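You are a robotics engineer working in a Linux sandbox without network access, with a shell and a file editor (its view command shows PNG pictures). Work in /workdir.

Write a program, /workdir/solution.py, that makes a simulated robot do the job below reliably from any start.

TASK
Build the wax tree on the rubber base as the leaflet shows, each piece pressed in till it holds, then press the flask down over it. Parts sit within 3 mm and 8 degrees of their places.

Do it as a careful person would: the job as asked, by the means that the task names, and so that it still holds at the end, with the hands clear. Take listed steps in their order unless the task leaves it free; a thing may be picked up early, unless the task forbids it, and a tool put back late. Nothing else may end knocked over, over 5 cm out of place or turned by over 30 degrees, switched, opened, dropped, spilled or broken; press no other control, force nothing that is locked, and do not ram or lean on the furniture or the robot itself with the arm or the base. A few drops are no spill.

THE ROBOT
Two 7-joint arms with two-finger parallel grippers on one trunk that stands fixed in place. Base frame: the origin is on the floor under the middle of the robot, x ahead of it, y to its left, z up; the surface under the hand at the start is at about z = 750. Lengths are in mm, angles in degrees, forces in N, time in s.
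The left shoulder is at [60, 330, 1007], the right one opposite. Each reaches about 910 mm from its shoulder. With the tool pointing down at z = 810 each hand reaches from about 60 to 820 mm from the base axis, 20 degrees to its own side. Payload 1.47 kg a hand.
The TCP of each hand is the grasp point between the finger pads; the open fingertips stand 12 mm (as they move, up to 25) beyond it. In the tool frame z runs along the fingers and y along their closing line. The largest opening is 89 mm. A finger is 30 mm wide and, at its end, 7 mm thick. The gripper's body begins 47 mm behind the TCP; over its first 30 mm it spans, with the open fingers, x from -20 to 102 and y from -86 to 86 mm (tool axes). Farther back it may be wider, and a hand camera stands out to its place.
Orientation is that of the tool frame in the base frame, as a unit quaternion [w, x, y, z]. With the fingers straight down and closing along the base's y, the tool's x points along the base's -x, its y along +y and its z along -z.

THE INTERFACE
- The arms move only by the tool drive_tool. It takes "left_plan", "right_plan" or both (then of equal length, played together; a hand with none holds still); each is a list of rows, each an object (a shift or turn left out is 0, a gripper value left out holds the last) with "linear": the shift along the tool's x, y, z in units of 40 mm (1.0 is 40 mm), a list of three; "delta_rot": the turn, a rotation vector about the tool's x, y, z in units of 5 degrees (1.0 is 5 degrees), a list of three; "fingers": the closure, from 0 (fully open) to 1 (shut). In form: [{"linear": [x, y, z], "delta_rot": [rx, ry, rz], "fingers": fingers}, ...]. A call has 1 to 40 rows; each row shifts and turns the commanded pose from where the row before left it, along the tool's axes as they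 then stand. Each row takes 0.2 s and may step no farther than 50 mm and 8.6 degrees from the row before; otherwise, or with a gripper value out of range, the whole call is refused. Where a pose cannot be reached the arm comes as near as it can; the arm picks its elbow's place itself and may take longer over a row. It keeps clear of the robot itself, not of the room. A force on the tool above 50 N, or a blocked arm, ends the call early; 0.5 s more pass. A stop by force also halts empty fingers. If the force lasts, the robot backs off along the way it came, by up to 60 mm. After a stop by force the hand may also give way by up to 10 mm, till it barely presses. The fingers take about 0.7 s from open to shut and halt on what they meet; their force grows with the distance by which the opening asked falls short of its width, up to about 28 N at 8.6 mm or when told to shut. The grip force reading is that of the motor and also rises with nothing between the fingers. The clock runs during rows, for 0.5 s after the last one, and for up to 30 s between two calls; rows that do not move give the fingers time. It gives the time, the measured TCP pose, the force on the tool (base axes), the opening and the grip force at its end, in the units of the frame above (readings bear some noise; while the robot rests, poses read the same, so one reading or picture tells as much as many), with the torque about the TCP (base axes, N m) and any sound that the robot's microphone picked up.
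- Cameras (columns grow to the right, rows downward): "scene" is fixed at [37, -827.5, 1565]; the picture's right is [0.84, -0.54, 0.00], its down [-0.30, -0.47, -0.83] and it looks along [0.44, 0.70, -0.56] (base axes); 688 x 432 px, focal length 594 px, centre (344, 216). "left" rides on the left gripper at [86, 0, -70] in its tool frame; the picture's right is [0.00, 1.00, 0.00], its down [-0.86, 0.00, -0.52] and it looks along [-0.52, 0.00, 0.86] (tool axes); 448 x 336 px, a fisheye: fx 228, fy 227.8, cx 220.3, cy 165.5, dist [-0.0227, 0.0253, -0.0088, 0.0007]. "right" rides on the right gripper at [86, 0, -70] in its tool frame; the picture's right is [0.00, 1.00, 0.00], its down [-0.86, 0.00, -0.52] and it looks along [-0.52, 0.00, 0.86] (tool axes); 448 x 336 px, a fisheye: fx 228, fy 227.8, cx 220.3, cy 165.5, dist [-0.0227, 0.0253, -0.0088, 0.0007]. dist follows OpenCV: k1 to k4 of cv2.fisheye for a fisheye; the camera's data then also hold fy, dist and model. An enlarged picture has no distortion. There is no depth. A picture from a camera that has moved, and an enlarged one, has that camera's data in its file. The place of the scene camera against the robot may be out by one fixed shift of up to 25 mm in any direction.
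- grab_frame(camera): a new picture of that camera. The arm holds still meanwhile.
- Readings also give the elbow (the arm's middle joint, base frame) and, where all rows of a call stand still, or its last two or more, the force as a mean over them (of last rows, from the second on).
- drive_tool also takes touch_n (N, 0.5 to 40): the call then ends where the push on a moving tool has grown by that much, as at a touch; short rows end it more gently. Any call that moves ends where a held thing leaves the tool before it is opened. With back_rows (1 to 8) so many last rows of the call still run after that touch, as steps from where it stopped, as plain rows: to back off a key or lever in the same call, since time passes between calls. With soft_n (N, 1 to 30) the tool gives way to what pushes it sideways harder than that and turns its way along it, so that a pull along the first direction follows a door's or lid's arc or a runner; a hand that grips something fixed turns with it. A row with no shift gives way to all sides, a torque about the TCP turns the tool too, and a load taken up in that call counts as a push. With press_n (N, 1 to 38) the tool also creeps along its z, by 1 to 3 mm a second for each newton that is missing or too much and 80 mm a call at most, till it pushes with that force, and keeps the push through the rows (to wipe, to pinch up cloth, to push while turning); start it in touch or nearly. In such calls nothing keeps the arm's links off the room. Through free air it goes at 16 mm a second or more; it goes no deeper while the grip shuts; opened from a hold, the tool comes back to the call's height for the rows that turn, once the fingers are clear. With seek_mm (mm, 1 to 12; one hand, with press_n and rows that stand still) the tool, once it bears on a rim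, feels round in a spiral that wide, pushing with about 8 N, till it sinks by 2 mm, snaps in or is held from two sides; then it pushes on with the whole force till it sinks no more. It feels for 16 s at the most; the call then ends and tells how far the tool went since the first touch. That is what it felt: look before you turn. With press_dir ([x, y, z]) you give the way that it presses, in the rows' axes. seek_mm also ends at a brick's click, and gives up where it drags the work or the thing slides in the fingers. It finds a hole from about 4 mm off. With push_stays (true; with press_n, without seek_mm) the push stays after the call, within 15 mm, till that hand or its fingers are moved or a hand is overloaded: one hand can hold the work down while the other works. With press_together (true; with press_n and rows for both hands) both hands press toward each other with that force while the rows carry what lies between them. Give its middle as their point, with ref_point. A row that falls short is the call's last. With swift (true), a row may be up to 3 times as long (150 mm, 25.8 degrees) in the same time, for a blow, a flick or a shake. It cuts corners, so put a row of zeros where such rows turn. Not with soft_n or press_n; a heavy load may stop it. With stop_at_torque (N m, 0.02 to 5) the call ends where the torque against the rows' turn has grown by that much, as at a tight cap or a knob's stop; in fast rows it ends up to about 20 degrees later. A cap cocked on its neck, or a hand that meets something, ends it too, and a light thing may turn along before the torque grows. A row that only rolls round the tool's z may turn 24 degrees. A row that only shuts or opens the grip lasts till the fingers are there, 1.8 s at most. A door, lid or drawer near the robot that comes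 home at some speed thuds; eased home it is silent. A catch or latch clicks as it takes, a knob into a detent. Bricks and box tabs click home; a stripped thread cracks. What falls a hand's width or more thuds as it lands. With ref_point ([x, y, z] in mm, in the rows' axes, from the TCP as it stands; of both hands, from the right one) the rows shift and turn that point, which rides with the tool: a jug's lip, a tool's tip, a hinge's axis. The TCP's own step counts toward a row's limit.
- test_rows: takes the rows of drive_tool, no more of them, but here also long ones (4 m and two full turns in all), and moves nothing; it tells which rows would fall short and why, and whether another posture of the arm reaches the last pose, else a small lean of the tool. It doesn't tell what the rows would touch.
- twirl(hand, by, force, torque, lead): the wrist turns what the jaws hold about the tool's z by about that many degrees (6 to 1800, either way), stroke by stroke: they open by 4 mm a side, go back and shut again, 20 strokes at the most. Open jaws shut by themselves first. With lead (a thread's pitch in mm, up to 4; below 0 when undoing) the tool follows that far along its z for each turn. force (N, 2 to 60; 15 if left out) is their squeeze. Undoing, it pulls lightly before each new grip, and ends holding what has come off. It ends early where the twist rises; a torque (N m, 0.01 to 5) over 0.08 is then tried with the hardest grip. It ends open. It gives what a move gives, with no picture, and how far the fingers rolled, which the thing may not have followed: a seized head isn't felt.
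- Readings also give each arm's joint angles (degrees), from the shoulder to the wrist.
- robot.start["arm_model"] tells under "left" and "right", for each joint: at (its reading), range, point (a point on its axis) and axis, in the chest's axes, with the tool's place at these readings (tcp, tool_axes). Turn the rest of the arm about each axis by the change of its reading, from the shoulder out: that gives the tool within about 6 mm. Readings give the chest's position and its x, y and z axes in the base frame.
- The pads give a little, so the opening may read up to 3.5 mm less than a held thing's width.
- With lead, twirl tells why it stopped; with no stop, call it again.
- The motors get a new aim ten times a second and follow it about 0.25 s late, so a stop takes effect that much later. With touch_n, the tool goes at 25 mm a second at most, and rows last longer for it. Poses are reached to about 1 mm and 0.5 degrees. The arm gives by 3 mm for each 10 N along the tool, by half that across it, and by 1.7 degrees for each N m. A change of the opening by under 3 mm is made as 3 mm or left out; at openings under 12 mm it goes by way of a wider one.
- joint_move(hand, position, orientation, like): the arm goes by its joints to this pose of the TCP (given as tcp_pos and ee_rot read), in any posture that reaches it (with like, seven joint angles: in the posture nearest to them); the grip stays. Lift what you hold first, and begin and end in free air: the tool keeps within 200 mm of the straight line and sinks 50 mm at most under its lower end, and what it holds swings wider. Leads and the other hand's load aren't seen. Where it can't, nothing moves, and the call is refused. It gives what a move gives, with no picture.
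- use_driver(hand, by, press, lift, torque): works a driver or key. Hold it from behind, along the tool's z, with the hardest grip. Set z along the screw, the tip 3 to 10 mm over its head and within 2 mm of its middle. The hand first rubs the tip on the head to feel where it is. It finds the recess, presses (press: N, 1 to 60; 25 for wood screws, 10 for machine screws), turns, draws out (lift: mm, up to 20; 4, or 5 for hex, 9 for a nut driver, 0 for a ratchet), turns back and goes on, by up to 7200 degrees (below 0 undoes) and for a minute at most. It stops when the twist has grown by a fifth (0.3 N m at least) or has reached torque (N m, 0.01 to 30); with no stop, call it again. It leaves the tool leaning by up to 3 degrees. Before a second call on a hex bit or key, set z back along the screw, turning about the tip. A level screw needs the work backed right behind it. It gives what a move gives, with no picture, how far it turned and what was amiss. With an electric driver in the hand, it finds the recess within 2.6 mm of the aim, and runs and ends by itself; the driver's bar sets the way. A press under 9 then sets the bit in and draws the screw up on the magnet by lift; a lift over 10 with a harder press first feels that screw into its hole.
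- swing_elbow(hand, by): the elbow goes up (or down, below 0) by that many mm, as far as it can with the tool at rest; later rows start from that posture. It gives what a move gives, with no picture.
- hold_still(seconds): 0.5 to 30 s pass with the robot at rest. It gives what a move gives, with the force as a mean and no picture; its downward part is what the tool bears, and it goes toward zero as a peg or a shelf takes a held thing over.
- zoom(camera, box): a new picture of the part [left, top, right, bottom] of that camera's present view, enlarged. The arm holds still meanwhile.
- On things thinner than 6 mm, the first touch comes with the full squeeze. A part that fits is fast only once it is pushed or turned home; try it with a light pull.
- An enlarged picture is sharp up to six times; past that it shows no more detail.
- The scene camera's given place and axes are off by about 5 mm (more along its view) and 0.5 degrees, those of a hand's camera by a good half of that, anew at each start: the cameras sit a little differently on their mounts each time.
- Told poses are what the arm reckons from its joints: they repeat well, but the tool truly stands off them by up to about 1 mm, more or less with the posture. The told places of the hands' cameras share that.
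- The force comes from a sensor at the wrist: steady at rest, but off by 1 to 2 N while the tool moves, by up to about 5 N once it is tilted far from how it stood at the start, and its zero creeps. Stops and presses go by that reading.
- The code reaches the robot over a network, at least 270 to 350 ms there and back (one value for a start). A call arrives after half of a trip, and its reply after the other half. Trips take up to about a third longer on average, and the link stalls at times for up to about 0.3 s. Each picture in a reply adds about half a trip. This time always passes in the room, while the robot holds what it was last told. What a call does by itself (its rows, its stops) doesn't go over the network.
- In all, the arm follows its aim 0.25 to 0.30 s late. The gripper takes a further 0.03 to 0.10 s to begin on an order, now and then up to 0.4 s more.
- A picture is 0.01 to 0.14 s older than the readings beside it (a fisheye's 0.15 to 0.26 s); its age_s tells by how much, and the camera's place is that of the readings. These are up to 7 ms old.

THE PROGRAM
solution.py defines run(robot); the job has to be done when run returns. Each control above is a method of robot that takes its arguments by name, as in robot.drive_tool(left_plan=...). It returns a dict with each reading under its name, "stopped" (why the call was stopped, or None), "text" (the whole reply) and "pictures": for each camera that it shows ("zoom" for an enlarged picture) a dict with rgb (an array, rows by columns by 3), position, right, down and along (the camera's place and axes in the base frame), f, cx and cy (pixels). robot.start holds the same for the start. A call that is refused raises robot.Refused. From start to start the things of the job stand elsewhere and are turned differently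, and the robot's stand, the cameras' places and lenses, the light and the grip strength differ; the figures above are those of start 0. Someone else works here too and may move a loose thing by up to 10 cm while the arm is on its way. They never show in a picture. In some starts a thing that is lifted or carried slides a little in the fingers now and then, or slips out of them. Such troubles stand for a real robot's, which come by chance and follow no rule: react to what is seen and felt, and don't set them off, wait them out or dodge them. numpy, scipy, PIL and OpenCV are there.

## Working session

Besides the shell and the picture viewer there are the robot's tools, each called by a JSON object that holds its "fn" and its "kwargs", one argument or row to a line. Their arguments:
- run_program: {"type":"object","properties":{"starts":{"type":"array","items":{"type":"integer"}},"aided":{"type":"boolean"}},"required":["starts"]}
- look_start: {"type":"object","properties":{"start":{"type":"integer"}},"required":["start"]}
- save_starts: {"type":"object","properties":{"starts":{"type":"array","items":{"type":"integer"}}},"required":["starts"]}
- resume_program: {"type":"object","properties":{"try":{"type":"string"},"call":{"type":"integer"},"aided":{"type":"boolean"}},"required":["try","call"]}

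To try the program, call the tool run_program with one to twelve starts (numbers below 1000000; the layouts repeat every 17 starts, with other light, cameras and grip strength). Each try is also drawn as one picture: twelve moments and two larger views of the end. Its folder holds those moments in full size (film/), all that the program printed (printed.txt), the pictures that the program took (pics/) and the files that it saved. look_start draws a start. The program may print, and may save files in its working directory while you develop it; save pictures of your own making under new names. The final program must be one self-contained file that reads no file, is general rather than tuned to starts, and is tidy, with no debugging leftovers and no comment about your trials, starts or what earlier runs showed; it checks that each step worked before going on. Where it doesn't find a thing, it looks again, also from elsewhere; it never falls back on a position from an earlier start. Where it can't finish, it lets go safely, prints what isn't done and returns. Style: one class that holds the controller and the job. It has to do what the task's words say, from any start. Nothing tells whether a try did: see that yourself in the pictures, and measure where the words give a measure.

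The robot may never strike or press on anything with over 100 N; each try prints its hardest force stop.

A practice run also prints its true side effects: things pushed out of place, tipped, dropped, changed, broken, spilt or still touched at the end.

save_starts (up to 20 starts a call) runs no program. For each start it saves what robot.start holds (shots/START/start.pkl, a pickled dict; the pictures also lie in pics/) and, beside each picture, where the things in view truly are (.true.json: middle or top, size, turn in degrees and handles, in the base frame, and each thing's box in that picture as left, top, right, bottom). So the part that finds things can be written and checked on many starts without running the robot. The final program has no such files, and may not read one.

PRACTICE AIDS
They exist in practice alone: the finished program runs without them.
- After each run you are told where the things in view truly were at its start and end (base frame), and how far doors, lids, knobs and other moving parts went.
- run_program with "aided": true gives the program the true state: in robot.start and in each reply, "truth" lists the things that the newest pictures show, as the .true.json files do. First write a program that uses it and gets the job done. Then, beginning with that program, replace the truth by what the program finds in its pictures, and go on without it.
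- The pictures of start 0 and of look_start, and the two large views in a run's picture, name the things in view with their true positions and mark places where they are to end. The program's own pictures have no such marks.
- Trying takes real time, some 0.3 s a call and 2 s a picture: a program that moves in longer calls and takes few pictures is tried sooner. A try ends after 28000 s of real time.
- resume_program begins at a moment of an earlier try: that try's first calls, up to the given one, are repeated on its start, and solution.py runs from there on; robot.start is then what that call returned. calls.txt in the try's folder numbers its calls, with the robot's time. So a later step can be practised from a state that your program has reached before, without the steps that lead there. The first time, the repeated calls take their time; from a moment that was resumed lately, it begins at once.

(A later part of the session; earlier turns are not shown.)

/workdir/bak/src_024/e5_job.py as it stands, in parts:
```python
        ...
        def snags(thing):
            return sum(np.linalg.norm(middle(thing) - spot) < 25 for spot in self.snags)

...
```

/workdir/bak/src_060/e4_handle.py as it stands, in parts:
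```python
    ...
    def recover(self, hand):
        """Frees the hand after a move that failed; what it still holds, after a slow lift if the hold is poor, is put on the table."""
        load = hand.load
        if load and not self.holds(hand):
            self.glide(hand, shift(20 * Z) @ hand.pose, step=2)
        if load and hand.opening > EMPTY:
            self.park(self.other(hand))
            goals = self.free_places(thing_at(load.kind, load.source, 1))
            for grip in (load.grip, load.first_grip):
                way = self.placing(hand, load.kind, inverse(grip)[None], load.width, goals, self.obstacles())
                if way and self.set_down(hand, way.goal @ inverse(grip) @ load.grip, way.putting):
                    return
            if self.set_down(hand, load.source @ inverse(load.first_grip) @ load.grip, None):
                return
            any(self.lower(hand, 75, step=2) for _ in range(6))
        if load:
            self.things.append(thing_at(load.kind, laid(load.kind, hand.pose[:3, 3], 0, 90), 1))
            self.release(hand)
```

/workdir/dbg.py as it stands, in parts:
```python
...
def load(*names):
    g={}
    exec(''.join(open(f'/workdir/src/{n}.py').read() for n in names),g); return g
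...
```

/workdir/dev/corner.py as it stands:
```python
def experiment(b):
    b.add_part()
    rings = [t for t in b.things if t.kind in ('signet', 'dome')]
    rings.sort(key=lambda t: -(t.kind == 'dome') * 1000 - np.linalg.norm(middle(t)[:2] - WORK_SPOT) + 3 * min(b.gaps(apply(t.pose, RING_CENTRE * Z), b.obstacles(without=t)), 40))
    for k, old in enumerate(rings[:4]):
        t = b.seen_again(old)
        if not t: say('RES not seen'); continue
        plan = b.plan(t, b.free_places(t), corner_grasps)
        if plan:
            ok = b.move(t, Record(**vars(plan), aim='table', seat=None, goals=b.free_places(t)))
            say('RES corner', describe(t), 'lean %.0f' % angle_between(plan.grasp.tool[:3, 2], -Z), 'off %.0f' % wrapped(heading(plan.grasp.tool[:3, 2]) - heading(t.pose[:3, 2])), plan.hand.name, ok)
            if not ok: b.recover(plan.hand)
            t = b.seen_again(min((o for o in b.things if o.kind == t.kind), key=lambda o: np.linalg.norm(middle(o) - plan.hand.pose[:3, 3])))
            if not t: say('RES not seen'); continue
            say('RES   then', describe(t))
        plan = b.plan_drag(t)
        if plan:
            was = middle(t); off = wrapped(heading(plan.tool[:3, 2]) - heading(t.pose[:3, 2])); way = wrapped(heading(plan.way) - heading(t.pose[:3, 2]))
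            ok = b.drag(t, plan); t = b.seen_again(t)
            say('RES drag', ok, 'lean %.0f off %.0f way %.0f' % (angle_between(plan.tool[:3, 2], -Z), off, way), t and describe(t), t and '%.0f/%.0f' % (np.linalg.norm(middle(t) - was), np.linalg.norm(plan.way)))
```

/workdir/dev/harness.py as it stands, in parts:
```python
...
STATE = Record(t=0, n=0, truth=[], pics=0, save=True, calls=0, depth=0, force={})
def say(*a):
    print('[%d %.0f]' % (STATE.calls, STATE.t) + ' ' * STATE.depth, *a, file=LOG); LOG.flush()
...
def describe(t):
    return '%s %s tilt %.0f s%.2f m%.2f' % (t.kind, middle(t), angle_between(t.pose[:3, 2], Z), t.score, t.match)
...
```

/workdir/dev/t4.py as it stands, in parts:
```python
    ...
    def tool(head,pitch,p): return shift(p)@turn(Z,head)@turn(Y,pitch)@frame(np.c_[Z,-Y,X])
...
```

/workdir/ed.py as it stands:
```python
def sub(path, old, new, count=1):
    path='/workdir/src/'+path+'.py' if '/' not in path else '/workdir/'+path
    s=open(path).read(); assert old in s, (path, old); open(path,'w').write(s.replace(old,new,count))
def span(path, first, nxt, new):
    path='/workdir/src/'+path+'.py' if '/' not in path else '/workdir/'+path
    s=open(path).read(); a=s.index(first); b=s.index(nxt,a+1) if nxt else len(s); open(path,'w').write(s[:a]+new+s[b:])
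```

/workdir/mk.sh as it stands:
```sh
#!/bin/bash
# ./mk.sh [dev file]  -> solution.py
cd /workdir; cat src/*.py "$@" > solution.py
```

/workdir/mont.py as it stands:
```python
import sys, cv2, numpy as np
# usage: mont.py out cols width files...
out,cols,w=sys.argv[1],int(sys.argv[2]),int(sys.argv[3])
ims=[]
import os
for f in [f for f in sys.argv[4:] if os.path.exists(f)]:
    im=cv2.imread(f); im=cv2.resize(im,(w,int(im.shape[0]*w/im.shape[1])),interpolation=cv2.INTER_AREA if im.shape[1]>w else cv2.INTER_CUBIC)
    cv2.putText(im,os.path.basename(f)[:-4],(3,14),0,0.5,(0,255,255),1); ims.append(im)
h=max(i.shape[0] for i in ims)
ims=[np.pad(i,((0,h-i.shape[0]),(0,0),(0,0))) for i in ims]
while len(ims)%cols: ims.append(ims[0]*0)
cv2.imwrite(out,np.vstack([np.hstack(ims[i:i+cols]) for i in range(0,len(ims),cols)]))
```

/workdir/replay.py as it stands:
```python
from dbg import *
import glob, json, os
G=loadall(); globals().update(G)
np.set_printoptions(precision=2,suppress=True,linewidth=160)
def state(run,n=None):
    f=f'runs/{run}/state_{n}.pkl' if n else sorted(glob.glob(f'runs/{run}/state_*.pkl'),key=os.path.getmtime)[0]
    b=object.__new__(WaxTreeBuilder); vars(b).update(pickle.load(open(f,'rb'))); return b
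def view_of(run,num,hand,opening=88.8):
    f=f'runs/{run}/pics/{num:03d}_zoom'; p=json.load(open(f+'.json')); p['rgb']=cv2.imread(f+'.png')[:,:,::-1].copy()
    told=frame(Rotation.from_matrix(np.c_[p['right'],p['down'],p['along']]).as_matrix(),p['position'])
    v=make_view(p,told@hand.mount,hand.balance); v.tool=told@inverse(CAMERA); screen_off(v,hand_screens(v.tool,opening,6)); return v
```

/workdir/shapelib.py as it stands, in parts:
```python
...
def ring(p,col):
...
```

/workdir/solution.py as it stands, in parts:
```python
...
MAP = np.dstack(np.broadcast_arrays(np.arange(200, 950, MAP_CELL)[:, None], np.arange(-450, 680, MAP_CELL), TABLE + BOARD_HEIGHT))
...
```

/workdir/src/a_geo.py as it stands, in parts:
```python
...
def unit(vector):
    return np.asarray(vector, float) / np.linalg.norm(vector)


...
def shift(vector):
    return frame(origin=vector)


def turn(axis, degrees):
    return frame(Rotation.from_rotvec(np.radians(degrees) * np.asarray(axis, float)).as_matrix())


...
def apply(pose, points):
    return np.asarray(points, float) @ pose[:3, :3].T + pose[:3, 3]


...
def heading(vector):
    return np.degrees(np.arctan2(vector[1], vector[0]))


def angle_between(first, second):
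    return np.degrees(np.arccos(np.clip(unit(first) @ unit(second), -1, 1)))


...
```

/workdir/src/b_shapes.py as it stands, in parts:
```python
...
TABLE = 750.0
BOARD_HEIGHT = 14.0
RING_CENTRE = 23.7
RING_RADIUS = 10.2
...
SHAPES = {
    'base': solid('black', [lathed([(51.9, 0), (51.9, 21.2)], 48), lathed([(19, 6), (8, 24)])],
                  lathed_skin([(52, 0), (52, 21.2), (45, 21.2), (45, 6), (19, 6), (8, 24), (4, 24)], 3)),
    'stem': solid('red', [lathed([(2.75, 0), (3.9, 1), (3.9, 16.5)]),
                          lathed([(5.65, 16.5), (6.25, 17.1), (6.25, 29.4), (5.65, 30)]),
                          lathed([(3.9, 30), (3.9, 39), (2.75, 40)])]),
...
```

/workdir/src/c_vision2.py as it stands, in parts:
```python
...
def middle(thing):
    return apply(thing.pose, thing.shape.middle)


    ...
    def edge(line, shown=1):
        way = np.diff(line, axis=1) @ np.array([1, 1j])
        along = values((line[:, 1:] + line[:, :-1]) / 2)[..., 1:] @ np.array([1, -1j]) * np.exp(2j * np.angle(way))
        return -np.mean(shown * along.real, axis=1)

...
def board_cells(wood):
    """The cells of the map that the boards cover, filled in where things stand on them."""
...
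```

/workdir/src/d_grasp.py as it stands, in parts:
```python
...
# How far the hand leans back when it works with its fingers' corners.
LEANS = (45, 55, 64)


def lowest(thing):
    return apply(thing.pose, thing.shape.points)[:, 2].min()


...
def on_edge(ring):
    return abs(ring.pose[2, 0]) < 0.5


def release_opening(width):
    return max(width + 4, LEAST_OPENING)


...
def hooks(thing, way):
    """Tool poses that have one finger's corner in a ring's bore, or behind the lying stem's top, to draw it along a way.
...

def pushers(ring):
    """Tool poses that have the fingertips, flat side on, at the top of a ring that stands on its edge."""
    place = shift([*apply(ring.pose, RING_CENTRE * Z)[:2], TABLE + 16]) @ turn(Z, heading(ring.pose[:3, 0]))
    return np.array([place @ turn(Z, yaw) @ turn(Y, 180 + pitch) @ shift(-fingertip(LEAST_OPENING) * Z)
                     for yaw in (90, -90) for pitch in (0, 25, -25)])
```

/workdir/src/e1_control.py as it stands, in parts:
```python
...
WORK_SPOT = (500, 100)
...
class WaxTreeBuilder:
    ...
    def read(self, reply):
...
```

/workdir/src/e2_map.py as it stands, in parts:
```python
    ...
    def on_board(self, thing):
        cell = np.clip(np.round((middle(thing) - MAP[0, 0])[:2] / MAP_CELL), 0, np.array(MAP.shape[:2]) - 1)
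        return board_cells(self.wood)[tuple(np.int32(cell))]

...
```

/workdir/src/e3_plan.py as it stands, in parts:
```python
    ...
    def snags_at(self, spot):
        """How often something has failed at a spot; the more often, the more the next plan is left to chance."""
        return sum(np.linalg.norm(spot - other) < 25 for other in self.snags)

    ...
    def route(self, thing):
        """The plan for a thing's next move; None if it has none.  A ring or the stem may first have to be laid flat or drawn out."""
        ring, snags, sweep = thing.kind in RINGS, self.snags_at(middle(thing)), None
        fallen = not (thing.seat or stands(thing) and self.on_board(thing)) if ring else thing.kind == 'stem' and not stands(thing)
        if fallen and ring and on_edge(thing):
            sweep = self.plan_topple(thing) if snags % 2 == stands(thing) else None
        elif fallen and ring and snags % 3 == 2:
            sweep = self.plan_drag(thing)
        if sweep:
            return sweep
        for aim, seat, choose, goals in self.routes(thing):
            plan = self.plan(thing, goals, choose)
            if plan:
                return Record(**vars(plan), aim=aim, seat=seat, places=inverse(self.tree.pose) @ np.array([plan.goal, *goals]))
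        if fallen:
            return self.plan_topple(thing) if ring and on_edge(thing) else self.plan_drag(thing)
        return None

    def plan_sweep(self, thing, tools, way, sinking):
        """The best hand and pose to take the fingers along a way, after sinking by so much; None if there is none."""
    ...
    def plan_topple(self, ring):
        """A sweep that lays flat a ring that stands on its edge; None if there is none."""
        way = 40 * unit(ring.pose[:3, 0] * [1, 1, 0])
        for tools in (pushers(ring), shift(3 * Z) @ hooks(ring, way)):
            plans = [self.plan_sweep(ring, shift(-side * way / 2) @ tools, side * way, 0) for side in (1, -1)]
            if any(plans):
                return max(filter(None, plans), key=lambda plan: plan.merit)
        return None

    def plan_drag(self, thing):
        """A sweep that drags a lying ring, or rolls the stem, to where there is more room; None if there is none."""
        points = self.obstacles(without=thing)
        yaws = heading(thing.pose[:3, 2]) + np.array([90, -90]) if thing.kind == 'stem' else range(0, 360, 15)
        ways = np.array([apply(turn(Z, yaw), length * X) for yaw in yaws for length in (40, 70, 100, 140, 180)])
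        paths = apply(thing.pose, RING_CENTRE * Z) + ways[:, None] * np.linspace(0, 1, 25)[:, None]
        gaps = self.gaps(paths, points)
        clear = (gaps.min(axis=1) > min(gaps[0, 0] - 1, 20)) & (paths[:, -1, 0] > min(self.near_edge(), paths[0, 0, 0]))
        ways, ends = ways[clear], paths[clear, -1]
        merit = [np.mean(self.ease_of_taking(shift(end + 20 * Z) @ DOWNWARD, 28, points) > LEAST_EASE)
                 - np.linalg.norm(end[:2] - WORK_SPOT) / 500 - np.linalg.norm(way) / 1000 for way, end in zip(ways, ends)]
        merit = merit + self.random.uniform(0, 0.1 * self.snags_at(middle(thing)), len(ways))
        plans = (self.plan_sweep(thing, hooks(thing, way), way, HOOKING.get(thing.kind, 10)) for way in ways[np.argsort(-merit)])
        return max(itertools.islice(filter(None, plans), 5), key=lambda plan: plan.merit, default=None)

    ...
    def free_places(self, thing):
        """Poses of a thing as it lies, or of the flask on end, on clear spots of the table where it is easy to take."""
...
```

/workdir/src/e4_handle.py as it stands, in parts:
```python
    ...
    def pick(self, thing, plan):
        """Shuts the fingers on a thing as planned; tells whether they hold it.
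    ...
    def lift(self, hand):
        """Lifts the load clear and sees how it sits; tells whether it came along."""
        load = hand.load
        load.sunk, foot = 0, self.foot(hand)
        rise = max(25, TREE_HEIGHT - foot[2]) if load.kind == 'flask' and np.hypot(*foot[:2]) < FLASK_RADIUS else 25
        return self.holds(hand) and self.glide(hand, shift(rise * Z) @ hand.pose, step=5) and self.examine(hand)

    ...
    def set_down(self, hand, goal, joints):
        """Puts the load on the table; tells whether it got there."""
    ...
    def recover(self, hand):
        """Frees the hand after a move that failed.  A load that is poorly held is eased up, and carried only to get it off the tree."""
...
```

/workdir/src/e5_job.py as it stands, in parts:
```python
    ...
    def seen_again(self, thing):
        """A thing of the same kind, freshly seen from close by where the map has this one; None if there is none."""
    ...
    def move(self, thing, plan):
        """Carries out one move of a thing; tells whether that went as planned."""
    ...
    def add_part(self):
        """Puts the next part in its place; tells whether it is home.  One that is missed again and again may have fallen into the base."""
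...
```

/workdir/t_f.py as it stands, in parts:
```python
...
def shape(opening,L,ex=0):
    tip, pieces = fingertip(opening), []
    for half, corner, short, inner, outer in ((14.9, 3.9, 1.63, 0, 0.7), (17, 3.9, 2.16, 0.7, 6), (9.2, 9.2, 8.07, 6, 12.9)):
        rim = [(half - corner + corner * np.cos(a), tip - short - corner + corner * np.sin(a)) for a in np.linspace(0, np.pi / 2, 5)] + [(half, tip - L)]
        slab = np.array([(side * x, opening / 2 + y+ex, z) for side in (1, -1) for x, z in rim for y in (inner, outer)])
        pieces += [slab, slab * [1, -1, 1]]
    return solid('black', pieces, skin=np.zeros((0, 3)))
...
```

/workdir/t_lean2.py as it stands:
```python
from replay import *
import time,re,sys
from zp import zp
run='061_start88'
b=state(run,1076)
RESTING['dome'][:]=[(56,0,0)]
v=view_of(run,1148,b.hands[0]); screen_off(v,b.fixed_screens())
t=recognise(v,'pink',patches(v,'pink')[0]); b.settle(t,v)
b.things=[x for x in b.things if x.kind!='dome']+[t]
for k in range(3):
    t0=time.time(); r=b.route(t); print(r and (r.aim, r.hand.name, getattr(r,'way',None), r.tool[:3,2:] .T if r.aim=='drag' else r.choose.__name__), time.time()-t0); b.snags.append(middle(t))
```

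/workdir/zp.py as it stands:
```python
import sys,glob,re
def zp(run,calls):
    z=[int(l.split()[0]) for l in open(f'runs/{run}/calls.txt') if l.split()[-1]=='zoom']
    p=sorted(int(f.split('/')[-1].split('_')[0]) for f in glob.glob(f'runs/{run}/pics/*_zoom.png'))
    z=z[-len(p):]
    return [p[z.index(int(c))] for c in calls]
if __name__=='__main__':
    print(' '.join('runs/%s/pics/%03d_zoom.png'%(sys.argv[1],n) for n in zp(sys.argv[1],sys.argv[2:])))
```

```bash
cd /workdir && grep -n 'MAP_CELL\|^MAP\|def board_cells' -A0 src/*.py | head; cat > dev/lean.py <<'E'


def experiment(b):
    b.add_part()
    rings = [t for t in b.things if t.kind in ('signet', 'dome')]
    rings.sort(key=lambda t: -(t.kind == 'dome') * 1000 + np.linalg.norm(middle(t)[:2] - WORK_SPOT))
    for k, old in enumerate(rings[:3]):
        t = b.seen_again(old)
        if not t: say('RES not seen'); continue
        cells = board_cells(b.wood); soft = cv2.GaussianBlur(np.float32(cells), (0, 0), 2)
        rim = cells & ~(cv2.erode(np.uint8(cells), np.ones((3, 3))) > 0)
        gx, gy = np.gradient(soft); spots = MAP[rim] * [1, 1, 0] + TABLE * Z; inward = np.c_[gx[rim], gy[rim], 0 * gx[rim]]
        others = np.vstack([apply(o.pose, o.shape.skin) for o in b.things if o is not t] + [apply(b.tree.pose, SHAPES['base'].skin)])
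        merit = np.minimum(cKDTree(others[:, :2]).query(spots[:, :2])[0], 45) - 0.03 * np.linalg.norm(spots[:, :2] - WORK_SPOT, axis=1) + 300 * np.linalg.norm(inward, axis=1) - 100 * (soft[rim] < 0.5)
        flip = k == 2
        goals = []
        for i in np.argsort(-merit)[:12]:
            pose = turn(Z, heading(inward[i]) + 180 * flip - heading(t.pose[:3, 2])) @ t.pose
            goals.append(shift(spots[i] - apply(pose, (8 if flip else 27) * Z) + (BOARD_HEIGHT + 6) * Z) @ pose)
        plan = b.plan(t, np.array(goals), grasps) or b.plan(t, np.array(goals), rough_grasps)
        if not plan: say('RES no plan'); continue
        if not (b.pick(t, plan) and b.lift(plan.hand) and b.set_down(plan.hand, plan.goal, plan.putting)):
            b.recover(plan.hand); say('RES staging failed'); continue
        t = b.things[-1]
        for n in range(5):
            t = b.seen_again(t)
            if not t: say('RES not seen'); break
            say('RES', k, n, describe(t), 'edge' * int(on_edge(t)), 'board' * int(b.on_board(t)), [np.int32(o['middle']) for o in STATE.truth if t.kind in o['name'] and np.linalg.norm(np.array(o['middle']) - middle(t)) < 30])
            if n and abs(angle_between(t.pose[:3, 2], Z) - 83) < 6 and lowest(t) < TABLE + 2 and b.plan(t, b.free_places(t), grasps): say('RES free'); break
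            b.routes = lambda thing: (('table', None, c, b.free_places(thing)) for c in (grasps, rough_grasps, corner_grasps))
            plan = b.route(t)
            if not (plan and b.move(t, plan)):
                b.snags.append(middle(t))
                if plan: b.recover(plan.hand)
            t = min((o for o in b.things if o.kind == t.kind), key=lambda o: np.linalg.norm((middle(o) - (plan.hand.pose[:3, 3] if plan else middle(t)))[:2]))
E
python3 - <<'E'
import json,glob
f=glob.glob('/workdir/shots/*/pics/*scene*.true.json')[0]
d=json.load(open(f)); print(str(d)[:500])
E
./mk.sh dev/harness.py dev/lean.py
```

```text
src/c_vision2.py:231:MAP_CELL = 3.0
src/c_vision2.py:232:MAP = np.dstack(np.broadcast_arrays(np.arange(200, 950, MAP_CELL)[:, None], np.arange(-450, 680, MAP_CELL), TABLE + BOARD_HEIGHT))
--
src/c_vision2.py:240:    radius = MAP_CELL * np.hypot(*np.mgrid[-24:25, -24:25])
--
src/c_vision2.py:256:def board_cells(wood):
--
src/c_vision2.py:261:        if cv2.contourArea(contour) * MAP_CELL ** 2 > 1500:
--
src/e2_map.py:105:        cell = np.clip(np.round((middle(thing) - MAP[0, 0])[:2] / MAP_CELL), 0, np.array(MAP.shape[:2]) - 1)
{'time_s': 0.0, 'things': [{'name': 'rubber sprue base', 'centre': [655.0, 166.0, 762.0], 'size': [104.0, 104.0, 24.0], 'yaw': -7.0, 'tilt': 0, 'foot_top_z': [750.0, 774.0], 'box': [402, 188, 457, 236]}, {'name': 'wax stem', 'centre': [627.0, 263.0, 756.0], 'size': [13.0, 13.0, 40.0], 'yaw': -87.0, 'tilt': 90, 'foot_top_z': [750.0, 763.0], 'box': [398, 171, 407, 187]}, {'name': 'red wax tier', 'centre': [456.0, 454.0, 778.0], 'size': [61.0, 58.0, 56.0], 'yaw': -132.0, 'tilt': 0, 'foot_top_z': [7
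```

```bash
cd /workdir && sed -i "s/o\['middle'\]/o['centre']/g" dev/lean.py && sed -i "s/for o in STATE.truth if/for o in (STATE.truth['things'] if isinstance(STATE.truth, dict) else STATE.truth) if/" dev/lean.py && ./mk.sh dev/harness.py dev/lean.py && grep -n truth dev/*.py | cut -c1-140 | head -5
```

```text
dev/harness.py:6:STATE = Record(t=0, n=0, truth=[], pics=0, save=True, calls=0, depth=0, force={})
dev/harness.py:26:                if r.get('truth'): STATE.truth = r['truth']
dev/lean.py:28:            say('RES', k, n, describe(t), 'edge' * int(on_edge(t)), 'board' * int(b.on_board(t)), [np.int32(o['centre']) for 
dev/survey0.py:4:    b=WaxTreeBuilder(robot); L,R=b.hands; log=[]; truth=[]; done=[]
dev/survey0.py:7:        r=z0(**k); truth[:]=r.get('truth') or []; return r
```

{"fn": "run_program", "kwargs": {
  "starts": [0,1,2,3],
  "aided": true
}}

```text
start 0: the program ran to its end; ended at 532 s after 227 calls; force stops 0; side effects: none; picture: runs/063_start0/film.png
truly, at the start (base frame, mm): rubber sprue base middle [449.0, 167.0, 762.0], turned -129.0 degrees; wax stem middle [558.0, 143.0, 756.0], turned -123.0 degrees; red wax tier middle [628.0, 396.0, 792.0], turned -129.0 degrees; wax band middle [435.0, 24.0, 772.0], turned -90.0 degrees; wax band middle [475.0, -24.0, 772.0], turned -90.0 degrees; wax band middle [515.0, 24.0, 772.0], turned -90.0 degrees; wax band middle [555.0, -24.0, 772.0], turned -90.0 degrees; wax band middle [595.0, 24.0, 772.0], turned -90.0 degrees; yellow wax tier middle [668.0, 202.0, 773.0], turned -43.0 degrees; wax signet middle [691.0, 112.0, 753.0], turned -30.0 degrees; wax signet middle [378.0, 341.0, 753.0], turned 105.0 degrees; wax signet middle [695.0, 44.0, 753.0], turned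 95.0 degrees; wax signet middle [397.0, -51.0, 753.0], turned -148.0 degrees; wax signet middle [577.0, 215.0, 753.0], turned 152.0 degrees; wax dome middle [511.0, -55.0, 754.0], turned -112.0 degrees; perforated flask middle [614.0, -151.0, 794.0], turned 53.0 degrees
truly, at the end (base frame, mm): rubber sprue base middle [449.0, 167.0, 762.0], turned -129.0 degrees; wax stem middle [558.0, 143.0, 756.0], turned -123.0 degrees; red wax tier middle [629.0, 396.0, 792.0], turned -129.0 degrees; wax band middle [435.0, 24.0, 772.0], turned -90.0 degrees; wax band middle [475.0, -24.0, 772.0], turned -90.0 degrees; wax band middle [515.0, 24.0, 772.0], turned -90.0 degrees; wax band middle [555.0, -24.0, 772.0], turned -90.0 degrees; wax band middle [595.0, 24.0, 772.0], turned -90.0 degrees; yellow wax tier middle [668.0, 202.0, 773.0], turned -43.0 degrees; wax signet middle [378.0, 341.0, 753.0], turned 105.0 degrees; wax signet middle [570.0, 291.0, 753.0], turned 30.0 degrees; wax signet middle [494.0, 295.0, 761.0], turned -170.0 degrees; wax dome middle [511.0, -55.0, 754.0], turned -112.0 degrees; perforated flask middle [614.0, -151.0, 794.0], turned 53.0 degrees; pattern board middle [535.0, 0.0, 757.0], turned -90.0 degrees; white order box left back ear middle [414.0, -516.0, 751.0], turned to 0.0 degrees (shut 90.0, open 0.0)
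truly, parts that move: white order box left back ear turns from 90 (shut) to 0 (open) degrees: 0 at the start, 0 to 0 on the way, 0 at the end

start 1: the program ran to its end; ended at 636 s after 281 calls; force stops 0; side effects: none; picture: runs/063_start1/film.png
truly, at the start (base frame, mm): rubber sprue base middle [613.0, 169.0, 762.0], turned -175.0 degrees; wax stem middle [457.0, 144.0, 756.0], turned 16.0 degrees; red wax tier middle [544.0, 441.0, 785.0], turned -12.0 degrees; wax band middle [485.0, 24.0, 772.0], turned -90.0 degrees; wax band middle [525.0, -24.0, 772.0], turned -90.0 degrees; wax band middle [565.0, 24.0, 772.0], turned -90.0 degrees; wax band middle [605.0, -24.0, 772.0], turned -90.0 degrees; wax band middle [645.0, 24.0, 772.0], turned -90.0 degrees; yellow wax tier middle [691.0, 422.0, 773.0], turned -85.0 degrees; wax signet middle [542.0, -68.0, 753.0], turned 125.0 degrees; wax signet middle [420.0, 0.0, 753.0], turned 148.0 degrees; wax signet middle [622.0, 81.0, 753.0], turned -172.0 degrees; wax signet middle [501.0, -143.0, 753.0], turned -3.0 degrees; wax signet middle [595.0, -178.0, 753.0], turned 14.0 degrees; wax dome middle [510.0, 147.0, 754.0], turned -5.0 degrees; perforated flask middle [674.0, -183.0, 794.0], turned -179.0 degrees
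truly, at the end (base frame, mm): rubber sprue base middle [613.0, 169.0, 762.0], turned -175.0 degrees; wax stem middle [457.0, 144.0, 756.0], turned 16.0 degrees; red wax tier middle [544.0, 441.0, 785.0], turned -12.0 degrees; wax band middle [490.0, 23.0, 772.0], turned -89.0 degrees; wax band middle [530.0, -24.0, 772.0], turned -89.0 degrees; wax band middle [568.0, 24.0, 772.0], turned -89.0 degrees; wax band middle [610.0, -25.0, 772.0], turned -89.0 degrees; wax band middle [649.0, 26.0, 772.0], turned -89.0 degrees; yellow wax tier middle [691.0, 422.0, 773.0], turned -85.0 degrees; wax signet middle [542.0, -68.0, 753.0], turned 125.0 degrees; wax signet middle [460.0, -29.0, 761.0], turned 89.0 degrees; wax signet middle [623.0, 291.0, 760.0], turned -35.0 degrees; wax signet middle [501.0, -143.0, 753.0], turned -3.0 degrees; wax signet middle [595.0, -178.0, 753.0], turned 14.0 degrees; wax dome middle [497.0, 242.0, 754.0], turned 164.0 degrees; perforated flask middle [674.0, -183.0, 794.0], turned -179.0 degrees

start 2: the program ran to its end; ended at 454 s after 197 calls; force stops 0; side effects: none; picture: runs/063_start2/film.png
truly, at the start (base frame, mm): rubber sprue base middle [749.0, 256.0, 762.0], turned 171.0 degrees; wax stem middle [608.0, 224.0, 756.0], turned -63.0 degrees; red wax tier middle [565.0, 505.0, 778.0], turned -116.0 degrees; wax band middle [535.0, 124.0, 772.0], turned -90.0 degrees; wax band middle [575.0, 76.0, 772.0], turned -90.0 degrees; wax band middle [615.0, 124.0, 772.0], turned -90.0 degrees; wax band middle [655.0, 76.0, 772.0], turned -90.0 degrees; wax band middle [695.0, 124.0, 772.0], turned -90.0 degrees; yellow wax tier middle [621.0, 400.0, 787.0], turned 151.0 degrees; wax signet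 middle [613.0, -10.0, 753.0], turned -133.0 degrees; wax signet middle [538.0, 268.0, 753.0], turned 53.0 degrees; wax signet middle [486.0, 72.0, 753.0], turned 125.0 degrees; wax signet middle [493.0, -12.0, 753.0], turned -159.0 degrees; wax signet middle [563.0, 200.0, 753.0], turned 164.0 degrees; wax dome middle [552.0, -29.0, 754.0], turned 12.0 degrees; perforated flask middle [819.0, -90.0, 794.0], turned -133.0 degrees
truly, at the end (base frame, mm): rubber sprue base middle [749.0, 256.0, 762.0], turned 171.0 degrees; wax stem middle [608.0, 224.0, 756.0], turned -63.0 degrees; red wax tier middle [565.0, 505.0, 778.0], turned -116.0 degrees; wax band middle [535.0, 124.0, 772.0], turned -90.0 degrees; wax band middle [575.0, 76.0, 772.0], turned -90.0 degrees; wax band middle [617.0, 122.0, 772.0], turned -101.0 degrees; wax band middle [655.0, 76.0, 772.0], turned -90.0 degrees; wax band middle [695.0, 124.0, 772.0], turned -90.0 degrees; yellow wax tier middle [621.0, 400.0, 787.0], turned 151.0 degrees; wax signet middle [613.0, -10.0, 753.0], turned -133.0 degrees; wax signet middle [538.0, 268.0, 753.0], turned 53.0 degrees; wax signet middle [681.0, 42.0, 753.0], turned 144.0 degrees; wax signet middle [507.0, 60.0, 761.0], turned -62.0 degrees; wax signet middle [563.0, 200.0, 753.0], turned 164.0 degrees; wax dome middle [566.0, -99.0, 754.0], turned 0.0 degrees; perforated flask middle [819.0, -90.0, 794.0], turned -133.0 degrees

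start 3: the program ran to its end; ended at 275 s after 128 calls; force stops 0; side effects: none; picture: runs/063_start3/film.png
truly, at the start (base frame, mm): rubber sprue base middle [655.0, 166.0, 762.0], turned -7.0 degrees; wax stem middle [627.0, 263.0, 756.0], turned -87.0 degrees; red wax tier middle [456.0, 454.0, 778.0], turned -132.0 degrees; wax band middle [435.0, 74.0, 772.0], turned -90.0 degrees; wax band middle [475.0, 26.0, 772.0], turned -90.0 degrees; wax band middle [515.0, 74.0, 772.0], turned -90.0 degrees; wax band middle [555.0, 26.0, 772.0], turned -90.0 degrees; wax band middle [595.0, 74.0, 772.0], turned -90.0 degrees; yellow wax tier middle [475.0, 275.0, 773.0], turned -91.0 degrees; wax signet middle [380.0, -58.0, 753.0], turned 74.0 degrees; wax signet middle [699.0, -199.0, 753.0], turned 83.0 degrees; wax signet middle [384.0, 187.0, 753.0], turned -139.0 degrees; wax signet middle [515.0, -27.0, 753.0], turned 111.0 degrees; wax signet middle [672.0, 0.0, 753.0], turned -35.0 degrees; wax dome middle [694.0, 316.0, 754.0], turned 32.0 degrees; perforated flask middle [633.0, -89.0, 794.0], turned 146.0 degrees
truly, at the end (base frame, mm): rubber sprue base middle [655.0, 166.0, 762.0], turned -7.0 degrees; wax stem middle [627.0, 263.0, 756.0], turned -87.0 degrees; red wax tier middle [456.0, 454.0, 778.0], turned -132.0 degrees; wax band middle [435.0, 74.0, 772.0], turned -90.0 degrees; wax band middle [475.0, 26.0, 772.0], turned -90.0 degrees; wax band middle [515.0, 74.0, 772.0], turned -90.0 degrees; wax band middle [555.0, 26.0, 772.0], turned -90.0 degrees; wax band middle [595.0, 74.0, 772.0], turned -90.0 degrees; yellow wax tier middle [475.0, 275.0, 773.0], turned -91.0 degrees; wax signet middle [380.0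, -58.0, 753.0], turned 74.0 degrees; wax signet middle [699.0, -199.0, 753.0], turned 83.0 degrees; wax signet middle [385.0, 185.0, 760.0], turned -58.0 degrees; wax signet middle [526.0, 180.0, 753.0], turned -1.0 degrees; wax signet middle [672.0, 0.0, 753.0], turned -35.0 degrees; wax dome middle [694.0, 316.0, 754.0], turned 32.0 degrees; perforated flask middle [633.0, -89.0, 794.0], turned 146.0 degrees
```

```bash
cd /workdir && for s in 0 1 2 3; do echo == $s; grep -E 'RES|route|drag|!!|pick' runs/063_start$s/log.txt | grep -v REFUSED | cut -c1-150; done
```

```text
== 0
[52 103] RES no plan
[67 137] pick True l [580.2 220.4 775.3] o20.0 F[ 0.2 -0.3  0.7] (8s)
[83 164] RES 1 0 signet [494.5 295.  761. ] tilt 57 s0.92 m1.00   [array([494, 295, 761], dtype=int32)]
[83 164] route  signet drag left [  36.2 -135.2    0. ] (8s)
[92 203]  drag True l [519.3 167.5 821.6] o12.9 F[-0.1  0.4 -0.3] (10s)
[98 211] RES 1 1 signet [492.9 293.4 761.4] tilt 56 s0.54 m0.71   [array([494, 295, 761], dtype=int32)]
[98 211] route  signet table None grasps left z[ 0. -0. -1.] take[  5  13   0 136   0  30  97] put[ 78  53 -36  79  34  58 127] (1s)
[108 240]  pick !! False l [493.4 289.9 819.6] o27.4 F[-0.3 -0.3 -0.5] (9s)
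[108 240] move !! False l [493.4 289.9 819.6] o27.4 F[-0.3 -0.3 -0.5] (9s)
[113 246] RES 1 2 signet [494.7 294.7 761.1] tilt 57 s0.90 m1.00   [array([494, 295, 761], dtype=int32)]
[113 246] route  signet drag right [ 99. -99.   0.] (10s)
[123 291]  drag True r [582.5 187.9 819. ] o11.8 F[ 0.1 -0.2 -0.2] (12s)
[130 301] RES 1 3 signet [686.8 112.5 761.1] tilt 57 s0.66 m0.85   [array([691, 112, 753], dtype=int32)]
[130 301] route  signet table None grasps left z[-0. -0. -1.] take[  19   50    0   74    0   55 -113] put[ 53  45   0  82   0  51 -80] (7s)
[136 326]  pick !! False l [683.  109.5 820.6] o27.4 F[-0.3 -0.3  0.5] (6s)
[136 326] move !! False l [683.  109.5 820.6] o27.4 F[-0.3 -0.3  0.5] (6s)
[141 334] RES 1 4 signet [690.6 111.6 754. ] tilt 83 s0.84 m1.00   [array([691, 112, 753], dtype=int32)]
[141 334] RES free
[156 370] pick True l [395.9 -54.7 775.9] o20.0 F[-0.4 -0.1  0.4] (9s)
[172 402] RES 2 0 signet [573.  295.8 760.6] tilt 59 s0.83 m0.98   [array([574, 295, 760], dtype=int32)]
[172 402] route  signet table None grasps left z[ 0.  0. -1.] take[  4  25   0 117   0  36 -81] put[ 53  47   0  79   0  52 -33] (1s)
[178 415]  pick !! False l [575.  287.5 820.6] o27.8 F[-0.4 -0.3  0.1] (5s)
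[178 415] move !! False l [575.  287.5 820.6] o27.8 F[-0.4 -0.3  0.1] (5s)
[183 422] RES 2 1 signet [573.2 295.4 760.5] tilt 59 s0.84 m0.98   [array([574, 295, 760], dtype=int32)]
[183 422] route  signet table None grasps left z[ 0.  0. -1.] take[  5  25   0 117   0  37 -68] put[ 53  48   0  78   0  53 -20] (1s)
[189 435]  pick !! False l [576.2 284.6 819.4] o27.4 F[-0.3 -0.3  0.3] (4s)
[189 435] move !! False l [576.2 284.6 819.4] o27.4 F[-0.3 -0.3  0.3] (4s)
[194 444] RES 2 2 signet [574.  295.2 760.7] tilt 58 s0.84 m0.98   [array([574, 295, 760], dtype=int32)]
[194 444] route  signet drag right [-25.9 -96.6   0. ] (7s)
[204 486]  drag True r [558.9 187.3 812.2] o11.8 F[ 0.4 -0.6 -0.6] (11s)
[210 496] RES 2 3 signet [569.  287.5 763.3] tilt 123 s0.87 m1.00   [array([570, 291, 753], dtype=int32)]
[210 496] route  signet table None grasps left z[-0. -0. -1.] take[  5  25   0 117   0  37 -45] put[52 48  0 78  0 53  1] (2s)
[216 511]  pick !! False l [576.7 278.2 819.6] o27.8 F[-0.4 -0.5  0.1] (4s)
[216 511] move !! False l [576.7 278.2 819.6] o27.8 F[-0.4 -0.5  0.1] (4s)
[221 518] RES 2 4 signet [569.3 290.7 753.6] tilt 84 s0.85 m0.99   [array([570, 291, 753], dtype=int32)]
[221 518] RES free
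== 1
[65 141] pick True l [510.1 144.8 778. ] o20.0 F[ 0.1 -0.6  0.3] (8s)
[81 172] RES 0 0 dome [475.9 -52.  761.4] tilt 54 s0.95 m1.00   [array([474, -52, 761], dtype=int32)]
[81 172] route  dome table None grasps left z[-0.  0. -1.] take[ 42  32   0 105   0  41 120] put[ 11  15   0 133   0  30  89] (5s)
[92 200]  pick True l [473.9 -54.  775.6] o20.0 F[-1.1 -0.5  0.9] (8s)
[108 232] RES 0 1 dome [498.3 242.2 754.7] tilt 80 s0.93 m0.99   [array([497, 242, 754], dtype=int32)]
[108 232] RES free
[123 274] pick True l [423.6   5.  775.4] o20.0 F[-0.3 -0.1  0.5] (7s)
[139 303] RES 1 0 signet [460.8 -29.  761. ] tilt 57 s0.92 m1.00   [array([460, -29, 761], dtype=int32)]
[139 303] route  signet table None grasps left z[-0.  0. -1.] take[ 42  28   0 112   0  38  62] put[ 27  24   0 118   0  36  47] (2s)
[149 326]  pick !! False l [454.8 -31.2 819.3] o27.6 F[-0.4 -0.3 -0.4] (7s)
[149 326] move !! False l [454.8 -31.2 819.3] o27.6 F[-0.4 -0.3 -0.4] (7s)
[154 333] RES 1 1 signet [460.7 -29.3 761. ] tilt 57 s0.92 m1.00   [array([460, -29, 761], dtype=int32)]
[154 333] route  signet table None grasps left z[-0.  0. -1.] take[ 42  28   0 112   0  38  62] put[ 27  24   0 118   0  36  47] (2s)
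[164 356]  pick !! False l [455.1 -32.5 819. ] o27.6 F[-0.2 -0.2 -0.3] (7s)
[164 356] move !! False l [455.1 -32.5 819. ] o27.6 F[-0.2 -0.2 -0.3] (7s)
[169 364] RES 1 2 signet [460.6 -27.5 761. ] tilt 57 s0.91 m1.00   [array([460, -29, 761], dtype=int32)]
[169 364] route  signet drag left [ 10.4 -38.6   0. ] (4s)
[176 390]  drag !! False l [460.5 -38.8 824.4] o12.4 F[-0.4 -0.3  0. ] (7s)
[176 390] move !! False l [460.5 -38.8 824.4] o12.4 F[-0.4 -0.3  0. ] (7s)
[181 397] RES 1 3 signet [461.1 -29.5 761.5] tilt 55 s0.90 m1.00   [array([460, -29, 761], dtype=int32)]
[181 397] route  signet table None grasps left z[-0.  0. -1.] take[ 41  28   0 111   0  39  63] put[ 26  25   0 117   0  36  48] (5s)
[191 422]  pick !! False l [461.4 -30.  819.2] o27.6 F[0.1 0.  0. ] (8s)
[191 422] move !! False l [461.4 -30.  819.2] o27.6 F[0.1 0.  0. ] (8s)
[196 430] RES 1 4 signet [460.9 -29.5 760.9] tilt 57 s0.92 m1.00   [array([460, -29, 761], dtype=int32)]
[196 430] route  signet table None grasps right z[-0.1 -0.  -1. ] take[ 36  25   0 116   2  44  12] put[42 47  0 78  2 59 18] (3s)
[208 459]  pick !! False r [459.7 -30.2 819.9] o27.6 F[ 0.  -0.2 -0.4] (9s)
[208 459] move !! False r [459.7 -30.2 819.9] o27.6 F[ 0.  -0.2 -0.4] (9s)
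[225 499] pick True l [620.6  91.  775.3] o20.0 F[ 0.  -0.1  0.6] (8s)
[241 534] RES 2 0 signet [625.1 291.3 760.5] tilt 59 s0.84 m0.98   [array([626, 292, 761], dtype=int32)]
[241 534] route  signet table None grasps left z[-0.  0. -1.] take[   4   32    0  106    0   41 -119] put[ 27  24   0 118   0  36 -97] (2s)
[247 547]  pick !! False l [618.8 281.6 820. ] o27.6 F[-0.2 -0.2 -0.5] (4s)
[247 547] move !! False l [618.8 281.6 820. ] o27.6 F[-0.2 -0.2 -0.5] (4s)
[252 558] RES 2 1 signet [627.  292.1 760.7] tilt 59 s0.88 m0.99   [array([626, 292, 761], dtype=int32)]
[252 558] route  signet table None grasps left z[-0. -0. -1.] take[   4   32    0  106    0   41 -120] put[ 27  24   0 118   0  36 -97] (1s)
[258 574]  pick !! False l [620.6 282.6 819.9] o27.2 F[-0.3 -0.4 -0.5] (4s)
[258 574] move !! False l [620.6 282.6 819.9] o27.2 F[-0.3 -0.4 -0.5] (4s)
[263 582] RES 2 2 signet [626.1 290.8 760.6] tilt 59 s0.89 m0.99   [array([626, 292, 761], dtype=int32)]
[263 582] route  signet drag left [-34.6 -20.    0. ] (8s)
[272 619]  drag True l [592.3 256.  814.9] o12.8 F[-0.6 -0.2 -0.4] (9s)
[277 626] RES 2 3 signet [624.5 292.3 753.9] tilt 83 s0.87 m1.00   [array([623, 291, 760], dtype=int32)]
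[277 626] RES free
== 2
[57 131] pick True l [553.7 -41.7 778.1] o20.0 F[0.  0.1 0.5] (8s)
[73 159] RES 0 0 dome [623.2 151.9 761.4] tilt 54 s0.94 m1.00   [array([624, 153, 761], dtype=int32)]
[73 159] route  dome table None rough_grasps left z[-0. -0. -1.] take[ 16  36   0  98   0  44 107] put[ 41  50  -2  74   2  54 129] (3s)
[84 188]  pick True l [623.5 157.  775.7] o19.6 F[0.5 0.  0. ] (8s)
[101 224] RES 0 1 dome [ 564.8 -100.3  754.6] tilt 80 s0.90 m1.00   [array([566, -99, 754], dtype=int32)]
[101 224] RES free
[119 267] pick True l [488.6  72.6 776.1] o20.0 F[0.  0.3 0.6] (8s)
[135 297] RES 1 0 signet [703.6  47.8 761. ] tilt 57 s0.89 m1.00   [array([704,  49, 761], dtype=int32)]
[135 297] route  signet drag right [-96.6 -25.9   0. ] (10s)
[145 340]  drag True r [609.6   6.3 814.5] o12.4 F[-1.7  1.1  1.4] (12s)
[151 352] RES 1 1 signet [612.7 -11.2 753.8] tilt 83 s0.85 m1.00   [array([613, -10, 753], dtype=int32)]
[151 352] RES free
[166 389] pick True l [489.7  -7.4 775.4] o20.0 F[0.4 0.1 0.4] (9s)
[182 423] RES 2 0 signet [506.2  59.3 760.8] tilt 58 s0.86 m0.98   [array([507,  60, 761], dtype=int32)]
[182 423] route  signet table None grasps left z[ 0.  0. -1.] take[  31   25    0  117    0   37 -125] put[ -34   42   43  104  -37   49 -129] (2s)
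[188 436]  pick !! False l [501.6  57.5 819.2] o27.6 F[0.2 0.2 0.1] (5s)
[188 436] move !! False l [501.6  57.5 819.2] o27.6 F[0.2 0.2 0.1] (5s)
[193 444] RES 2 1 signet [507.1  58.3 753.8] tilt 85 s0.54 m0.68   [array([507,  60, 761], dtype=int32)]
[193 444] RES free
== 3
[46 99] RES no plan
[61 130] pick True l [514.6 -26.6 774.6] o20.0 F[-0.2 -0.2  1.2] (8s)
[77 160] RES 1 0 signet [458.2 103.1 761.1] tilt 57 s0.92 m1.00   [array([457, 103, 761], dtype=int32)]
[77 160] route  signet table None grasps left z[ 0.  0. -1.] take[ 29  16   0 131   0  31 -61] put[ 17  21   0 124   0  34 -73] (1s)
[88 183]  pick True l [457.6 108.  774.9] o19.6 F[-0.5  0.   0.9] (7s)
[104 214] RES 1 1 signet [527.1 179.9 753.6] tilt 84 s0.85 m0.99   [array([526, 180, 753], dtype=int32)]
[104 214] RES free
[119 254] pick !! False l [382.1 189.  776.4] o9.2 F[-1.   1.2  5.7] (9s)
[123 266] RES staging failed
```

```bash
cd /workdir && python3 mont.py v/m.jpg 4 400 $(python3 zp.py 063_start0 83 130 172 210) $(python3 zp.py 063_start1 139 277) $(python3 zp.py 063_start2 182 193); awk '$1>=124 && $1<=130' runs/063_start0/log2.txt | cut -c1-70
```

```text
124 drive_tool r [539.2, 162.1, 992.6] o11.8 F[0.1, -0.1, -0.3] M[0.05
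125 joint_move r [239.9, -560.3, 1025.0] o11.8 F[0.3, -0.1, -0.1] M[0.
126 drive_tool r [239.5, -559.7, 1024.9] o11.8 F[0.5, -0.3, -0.2] M[0.
127 joint_move l [560.3, 213.5, 983.7] o88.4 F[-0.6, 0.1, 0.4] M[-0.02
128 drive_tool l [560.1, 213.6, 965.9] o88.4 F[-0.7, 0.0, 0.6] M[0.0, 
129 zoom 
130 zoom 
```

View /workdir/v/m.jpg

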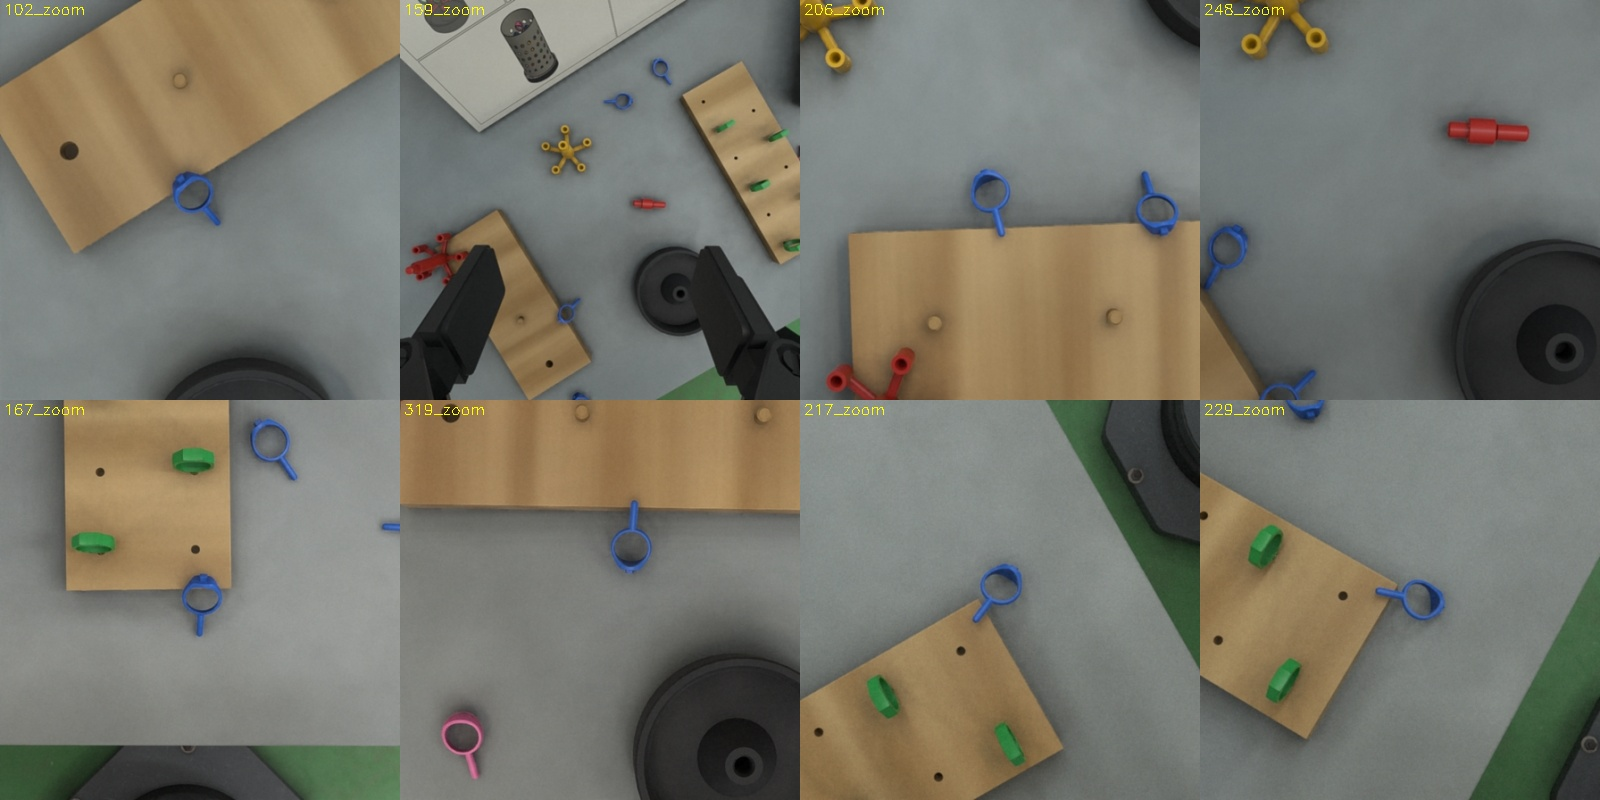

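```bash
cd /workdir && cat > /tmp/e.py <<'E'
from ed import *
sub('d_grasp','''def pushers(ring):
    """Tool poses that have the fingertips, flat side on, at the top of a ring that stands on its edge."""
    place = shift([*apply(ring.pose, RING_CENTRE * Z)[:2], TABLE + 16]) @ turn(Z, heading(ring.pose[:3, 0]))
''','''def pushers(ring, way):
    """Tool poses that have the fingertips, flat side toward a way, at the top of a ring that stands on its edge or leans."""
    place = shift([*apply(ring.pose, RING_CENTRE * Z)[:2], TABLE + 16]) @ turn(Z, heading(way))
''')
sub('d_grasp','''def release_opening(width):''','''def leans(ring):
    return abs(ring.pose[2, 2]) > 0.3


def release_opening(width):''')
sub('e3_plan','for tools in (pushers(ring), shift','for tools in (pushers(ring, way), shift')
sub('e3_plan','''        elif fallen and ring and snags % 3 == 2:
''','''        elif fallen and ring and snags % 3 == 0 and (snags or leans(thing)):
            sweep = self.plan_shove(thing)
        elif fallen and ring and snags % 3 == 2:
''')
sub('e3_plan','''    def plan_drag(self, thing):''','''    def plan_shove(self, ring):
        """A sweep that pushes a ring off the board's edge on which it may lean; None if there is none."""
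        cells = (MAP[board_cells(self.wood)] - middle(ring)) * [1, 1, 0]
        cells = cells[np.linalg.norm(cells, axis=1) < 28]
        if not len(cells):
            return None
        way = -36 * unit(cells.mean(axis=0))
        return self.plan_sweep(ring, shift(-way) @ pushers(ring, way), way, 1)

    def plan_drag(self, thing):''')
E
PYTHONPATH=.:$PYTHONPATH python3 /tmp/e.py; python3 - <<'E'
s=open('/workdir/dev/lean.py').read()
s=s.replace("""            t = min((o for o in b.things if o.kind == t.kind), key=lambda o: np.linalg.norm((middle(o) - (plan.hand.pose[:3, 3] if plan else middle(t)))[:2]))""","""            if not any(o is t for o in b.things): t = b.things[-1]""")
s=s.replace("range(5)","range(6)").replace("and b.plan(t, b.free_places(t), grasps): say('RES free'); break","and (plan and plan.aim == 'table' and not b.snags_at(middle(t))): say('RES free'); break")
open('/workdir/dev/lean.py','w').write(s)
E
./mk.sh dev/harness.py dev/lean.py; python3 t_lean2.py
```

```text
('drag', 'right', array([-121.24,   70.  ,    0.  ]), array([[ -0.24,   0.66,  -0.71],
       [624.97,  92.99, 794.28]])) 10.261125087738037
('drag', 'left', array([-121.24,   70.  ,    0.  ]), array([[  0.24,   0.66,  -0.71],
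       [602.81,  92.99, 794.28]])) 15.836053848266602
('drag', 'left', array([-127.28,  127.28,    0.  ]), array([[  0.  ,   0.71,  -0.71],
       [604.39,  89.36, 794.28]])) 15.752563953399658
```

```bash
cd /workdir && cat > /tmp/e.py <<'E'
from ed import *
sub('e3_plan','''        way = -36 * unit(cells.mean(axis=0))
        return self.plan_sweep(ring, shift(-way) @ pushers(ring, way), way, 1)
''','''        way, centre = -32 * unit(cells.mean(axis=0)), apply(ring.pose, RING_CENTRE * Z)
        end = min(apply(ring.pose, np.outer((2, RING_CENTRE + RING_RADIUS), Z)), key=lambda end: end @ way)
        behind = np.r_[end[:2], PUSHING_HEIGHT] - centre - 0.4 * way
        return (self.plan_sweep(ring, shift(behind * [1, 1, 0] - 0.3 * way) @ pushers(ring, way), way, 1)
                or self.plan_sweep(ring, shift(behind) @ hooks(ring, way), way, 1))
''')
sub('d_grasp','TABLE + 16]','PUSHING_HEIGHT]')
sub('d_grasp','''LEANS = (45, 55, 64)
''','''LEANS = (45, 55, 64)
# The height at which the fingertips pass just over a board.
PUSHING_HEIGHT = TABLE + BOARD_HEIGHT + 2
''')
E
PYTHONPATH=.:$PYTHONPATH python3 /tmp/e.py; grep -n '^BOARD_HEIGHT\|^RING_CENTRE\|^RING_RADIUS' src/*.py; python3 - <<'E'
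s=open('/workdir/dev/lean.py').read()
s=s.replace("""            plan = b.route(t)
""","""            sweep = b.plan_sweep
            if (k + CORNER) % 2: b.plan_sweep = lambda th, tools, way, sink: None if len(tools) == 6 else sweep(th, tools, way, sink)
            plan = b.route(t); b.plan_sweep = sweep
            if plan and plan.aim == 'drag': say('RES lean %.0f' % angle_between(plan.tool[:3, 2], -Z))
""").replace("    b.add_part()\n","    b.add_part(); CORNER = int(b.tree.pose[0, 3] > 630)\n").replace("rings[:3]","rings[:4]").replace("k == 2","k >= 2")
open('/workdir/dev/lean.py','w').write(s)
E
./mk.sh dev/harness.py dev/lean.py; python3 t_lean2.py
```

```text
src/b_shapes.py:4:BOARD_HEIGHT = 14.0
src/b_shapes.py:5:RING_CENTRE = 23.7
src/b_shapes.py:6:RING_RADIUS = 10.2
('drag', 'right', array([-121.24,   70.  ,    0.  ]), array([[ -0.24,   0.66,  -0.71],
       [624.97,  92.99, 794.28]])) 10.108124017715454
('drag', 'right', array([ 0.55, 32.  , -0.  ]), array([[  0.78,  -0.45,  -0.44],
       [597.5 ,  74.45, 791.29]])) 1.675443172454834
('drag', 'right', array([-121.24,   70.  ,    0.  ]), array([[  0.12,   0.7 ,  -0.71],
       [603.44,  91.1 , 794.28]])) 12.441568851470947
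```

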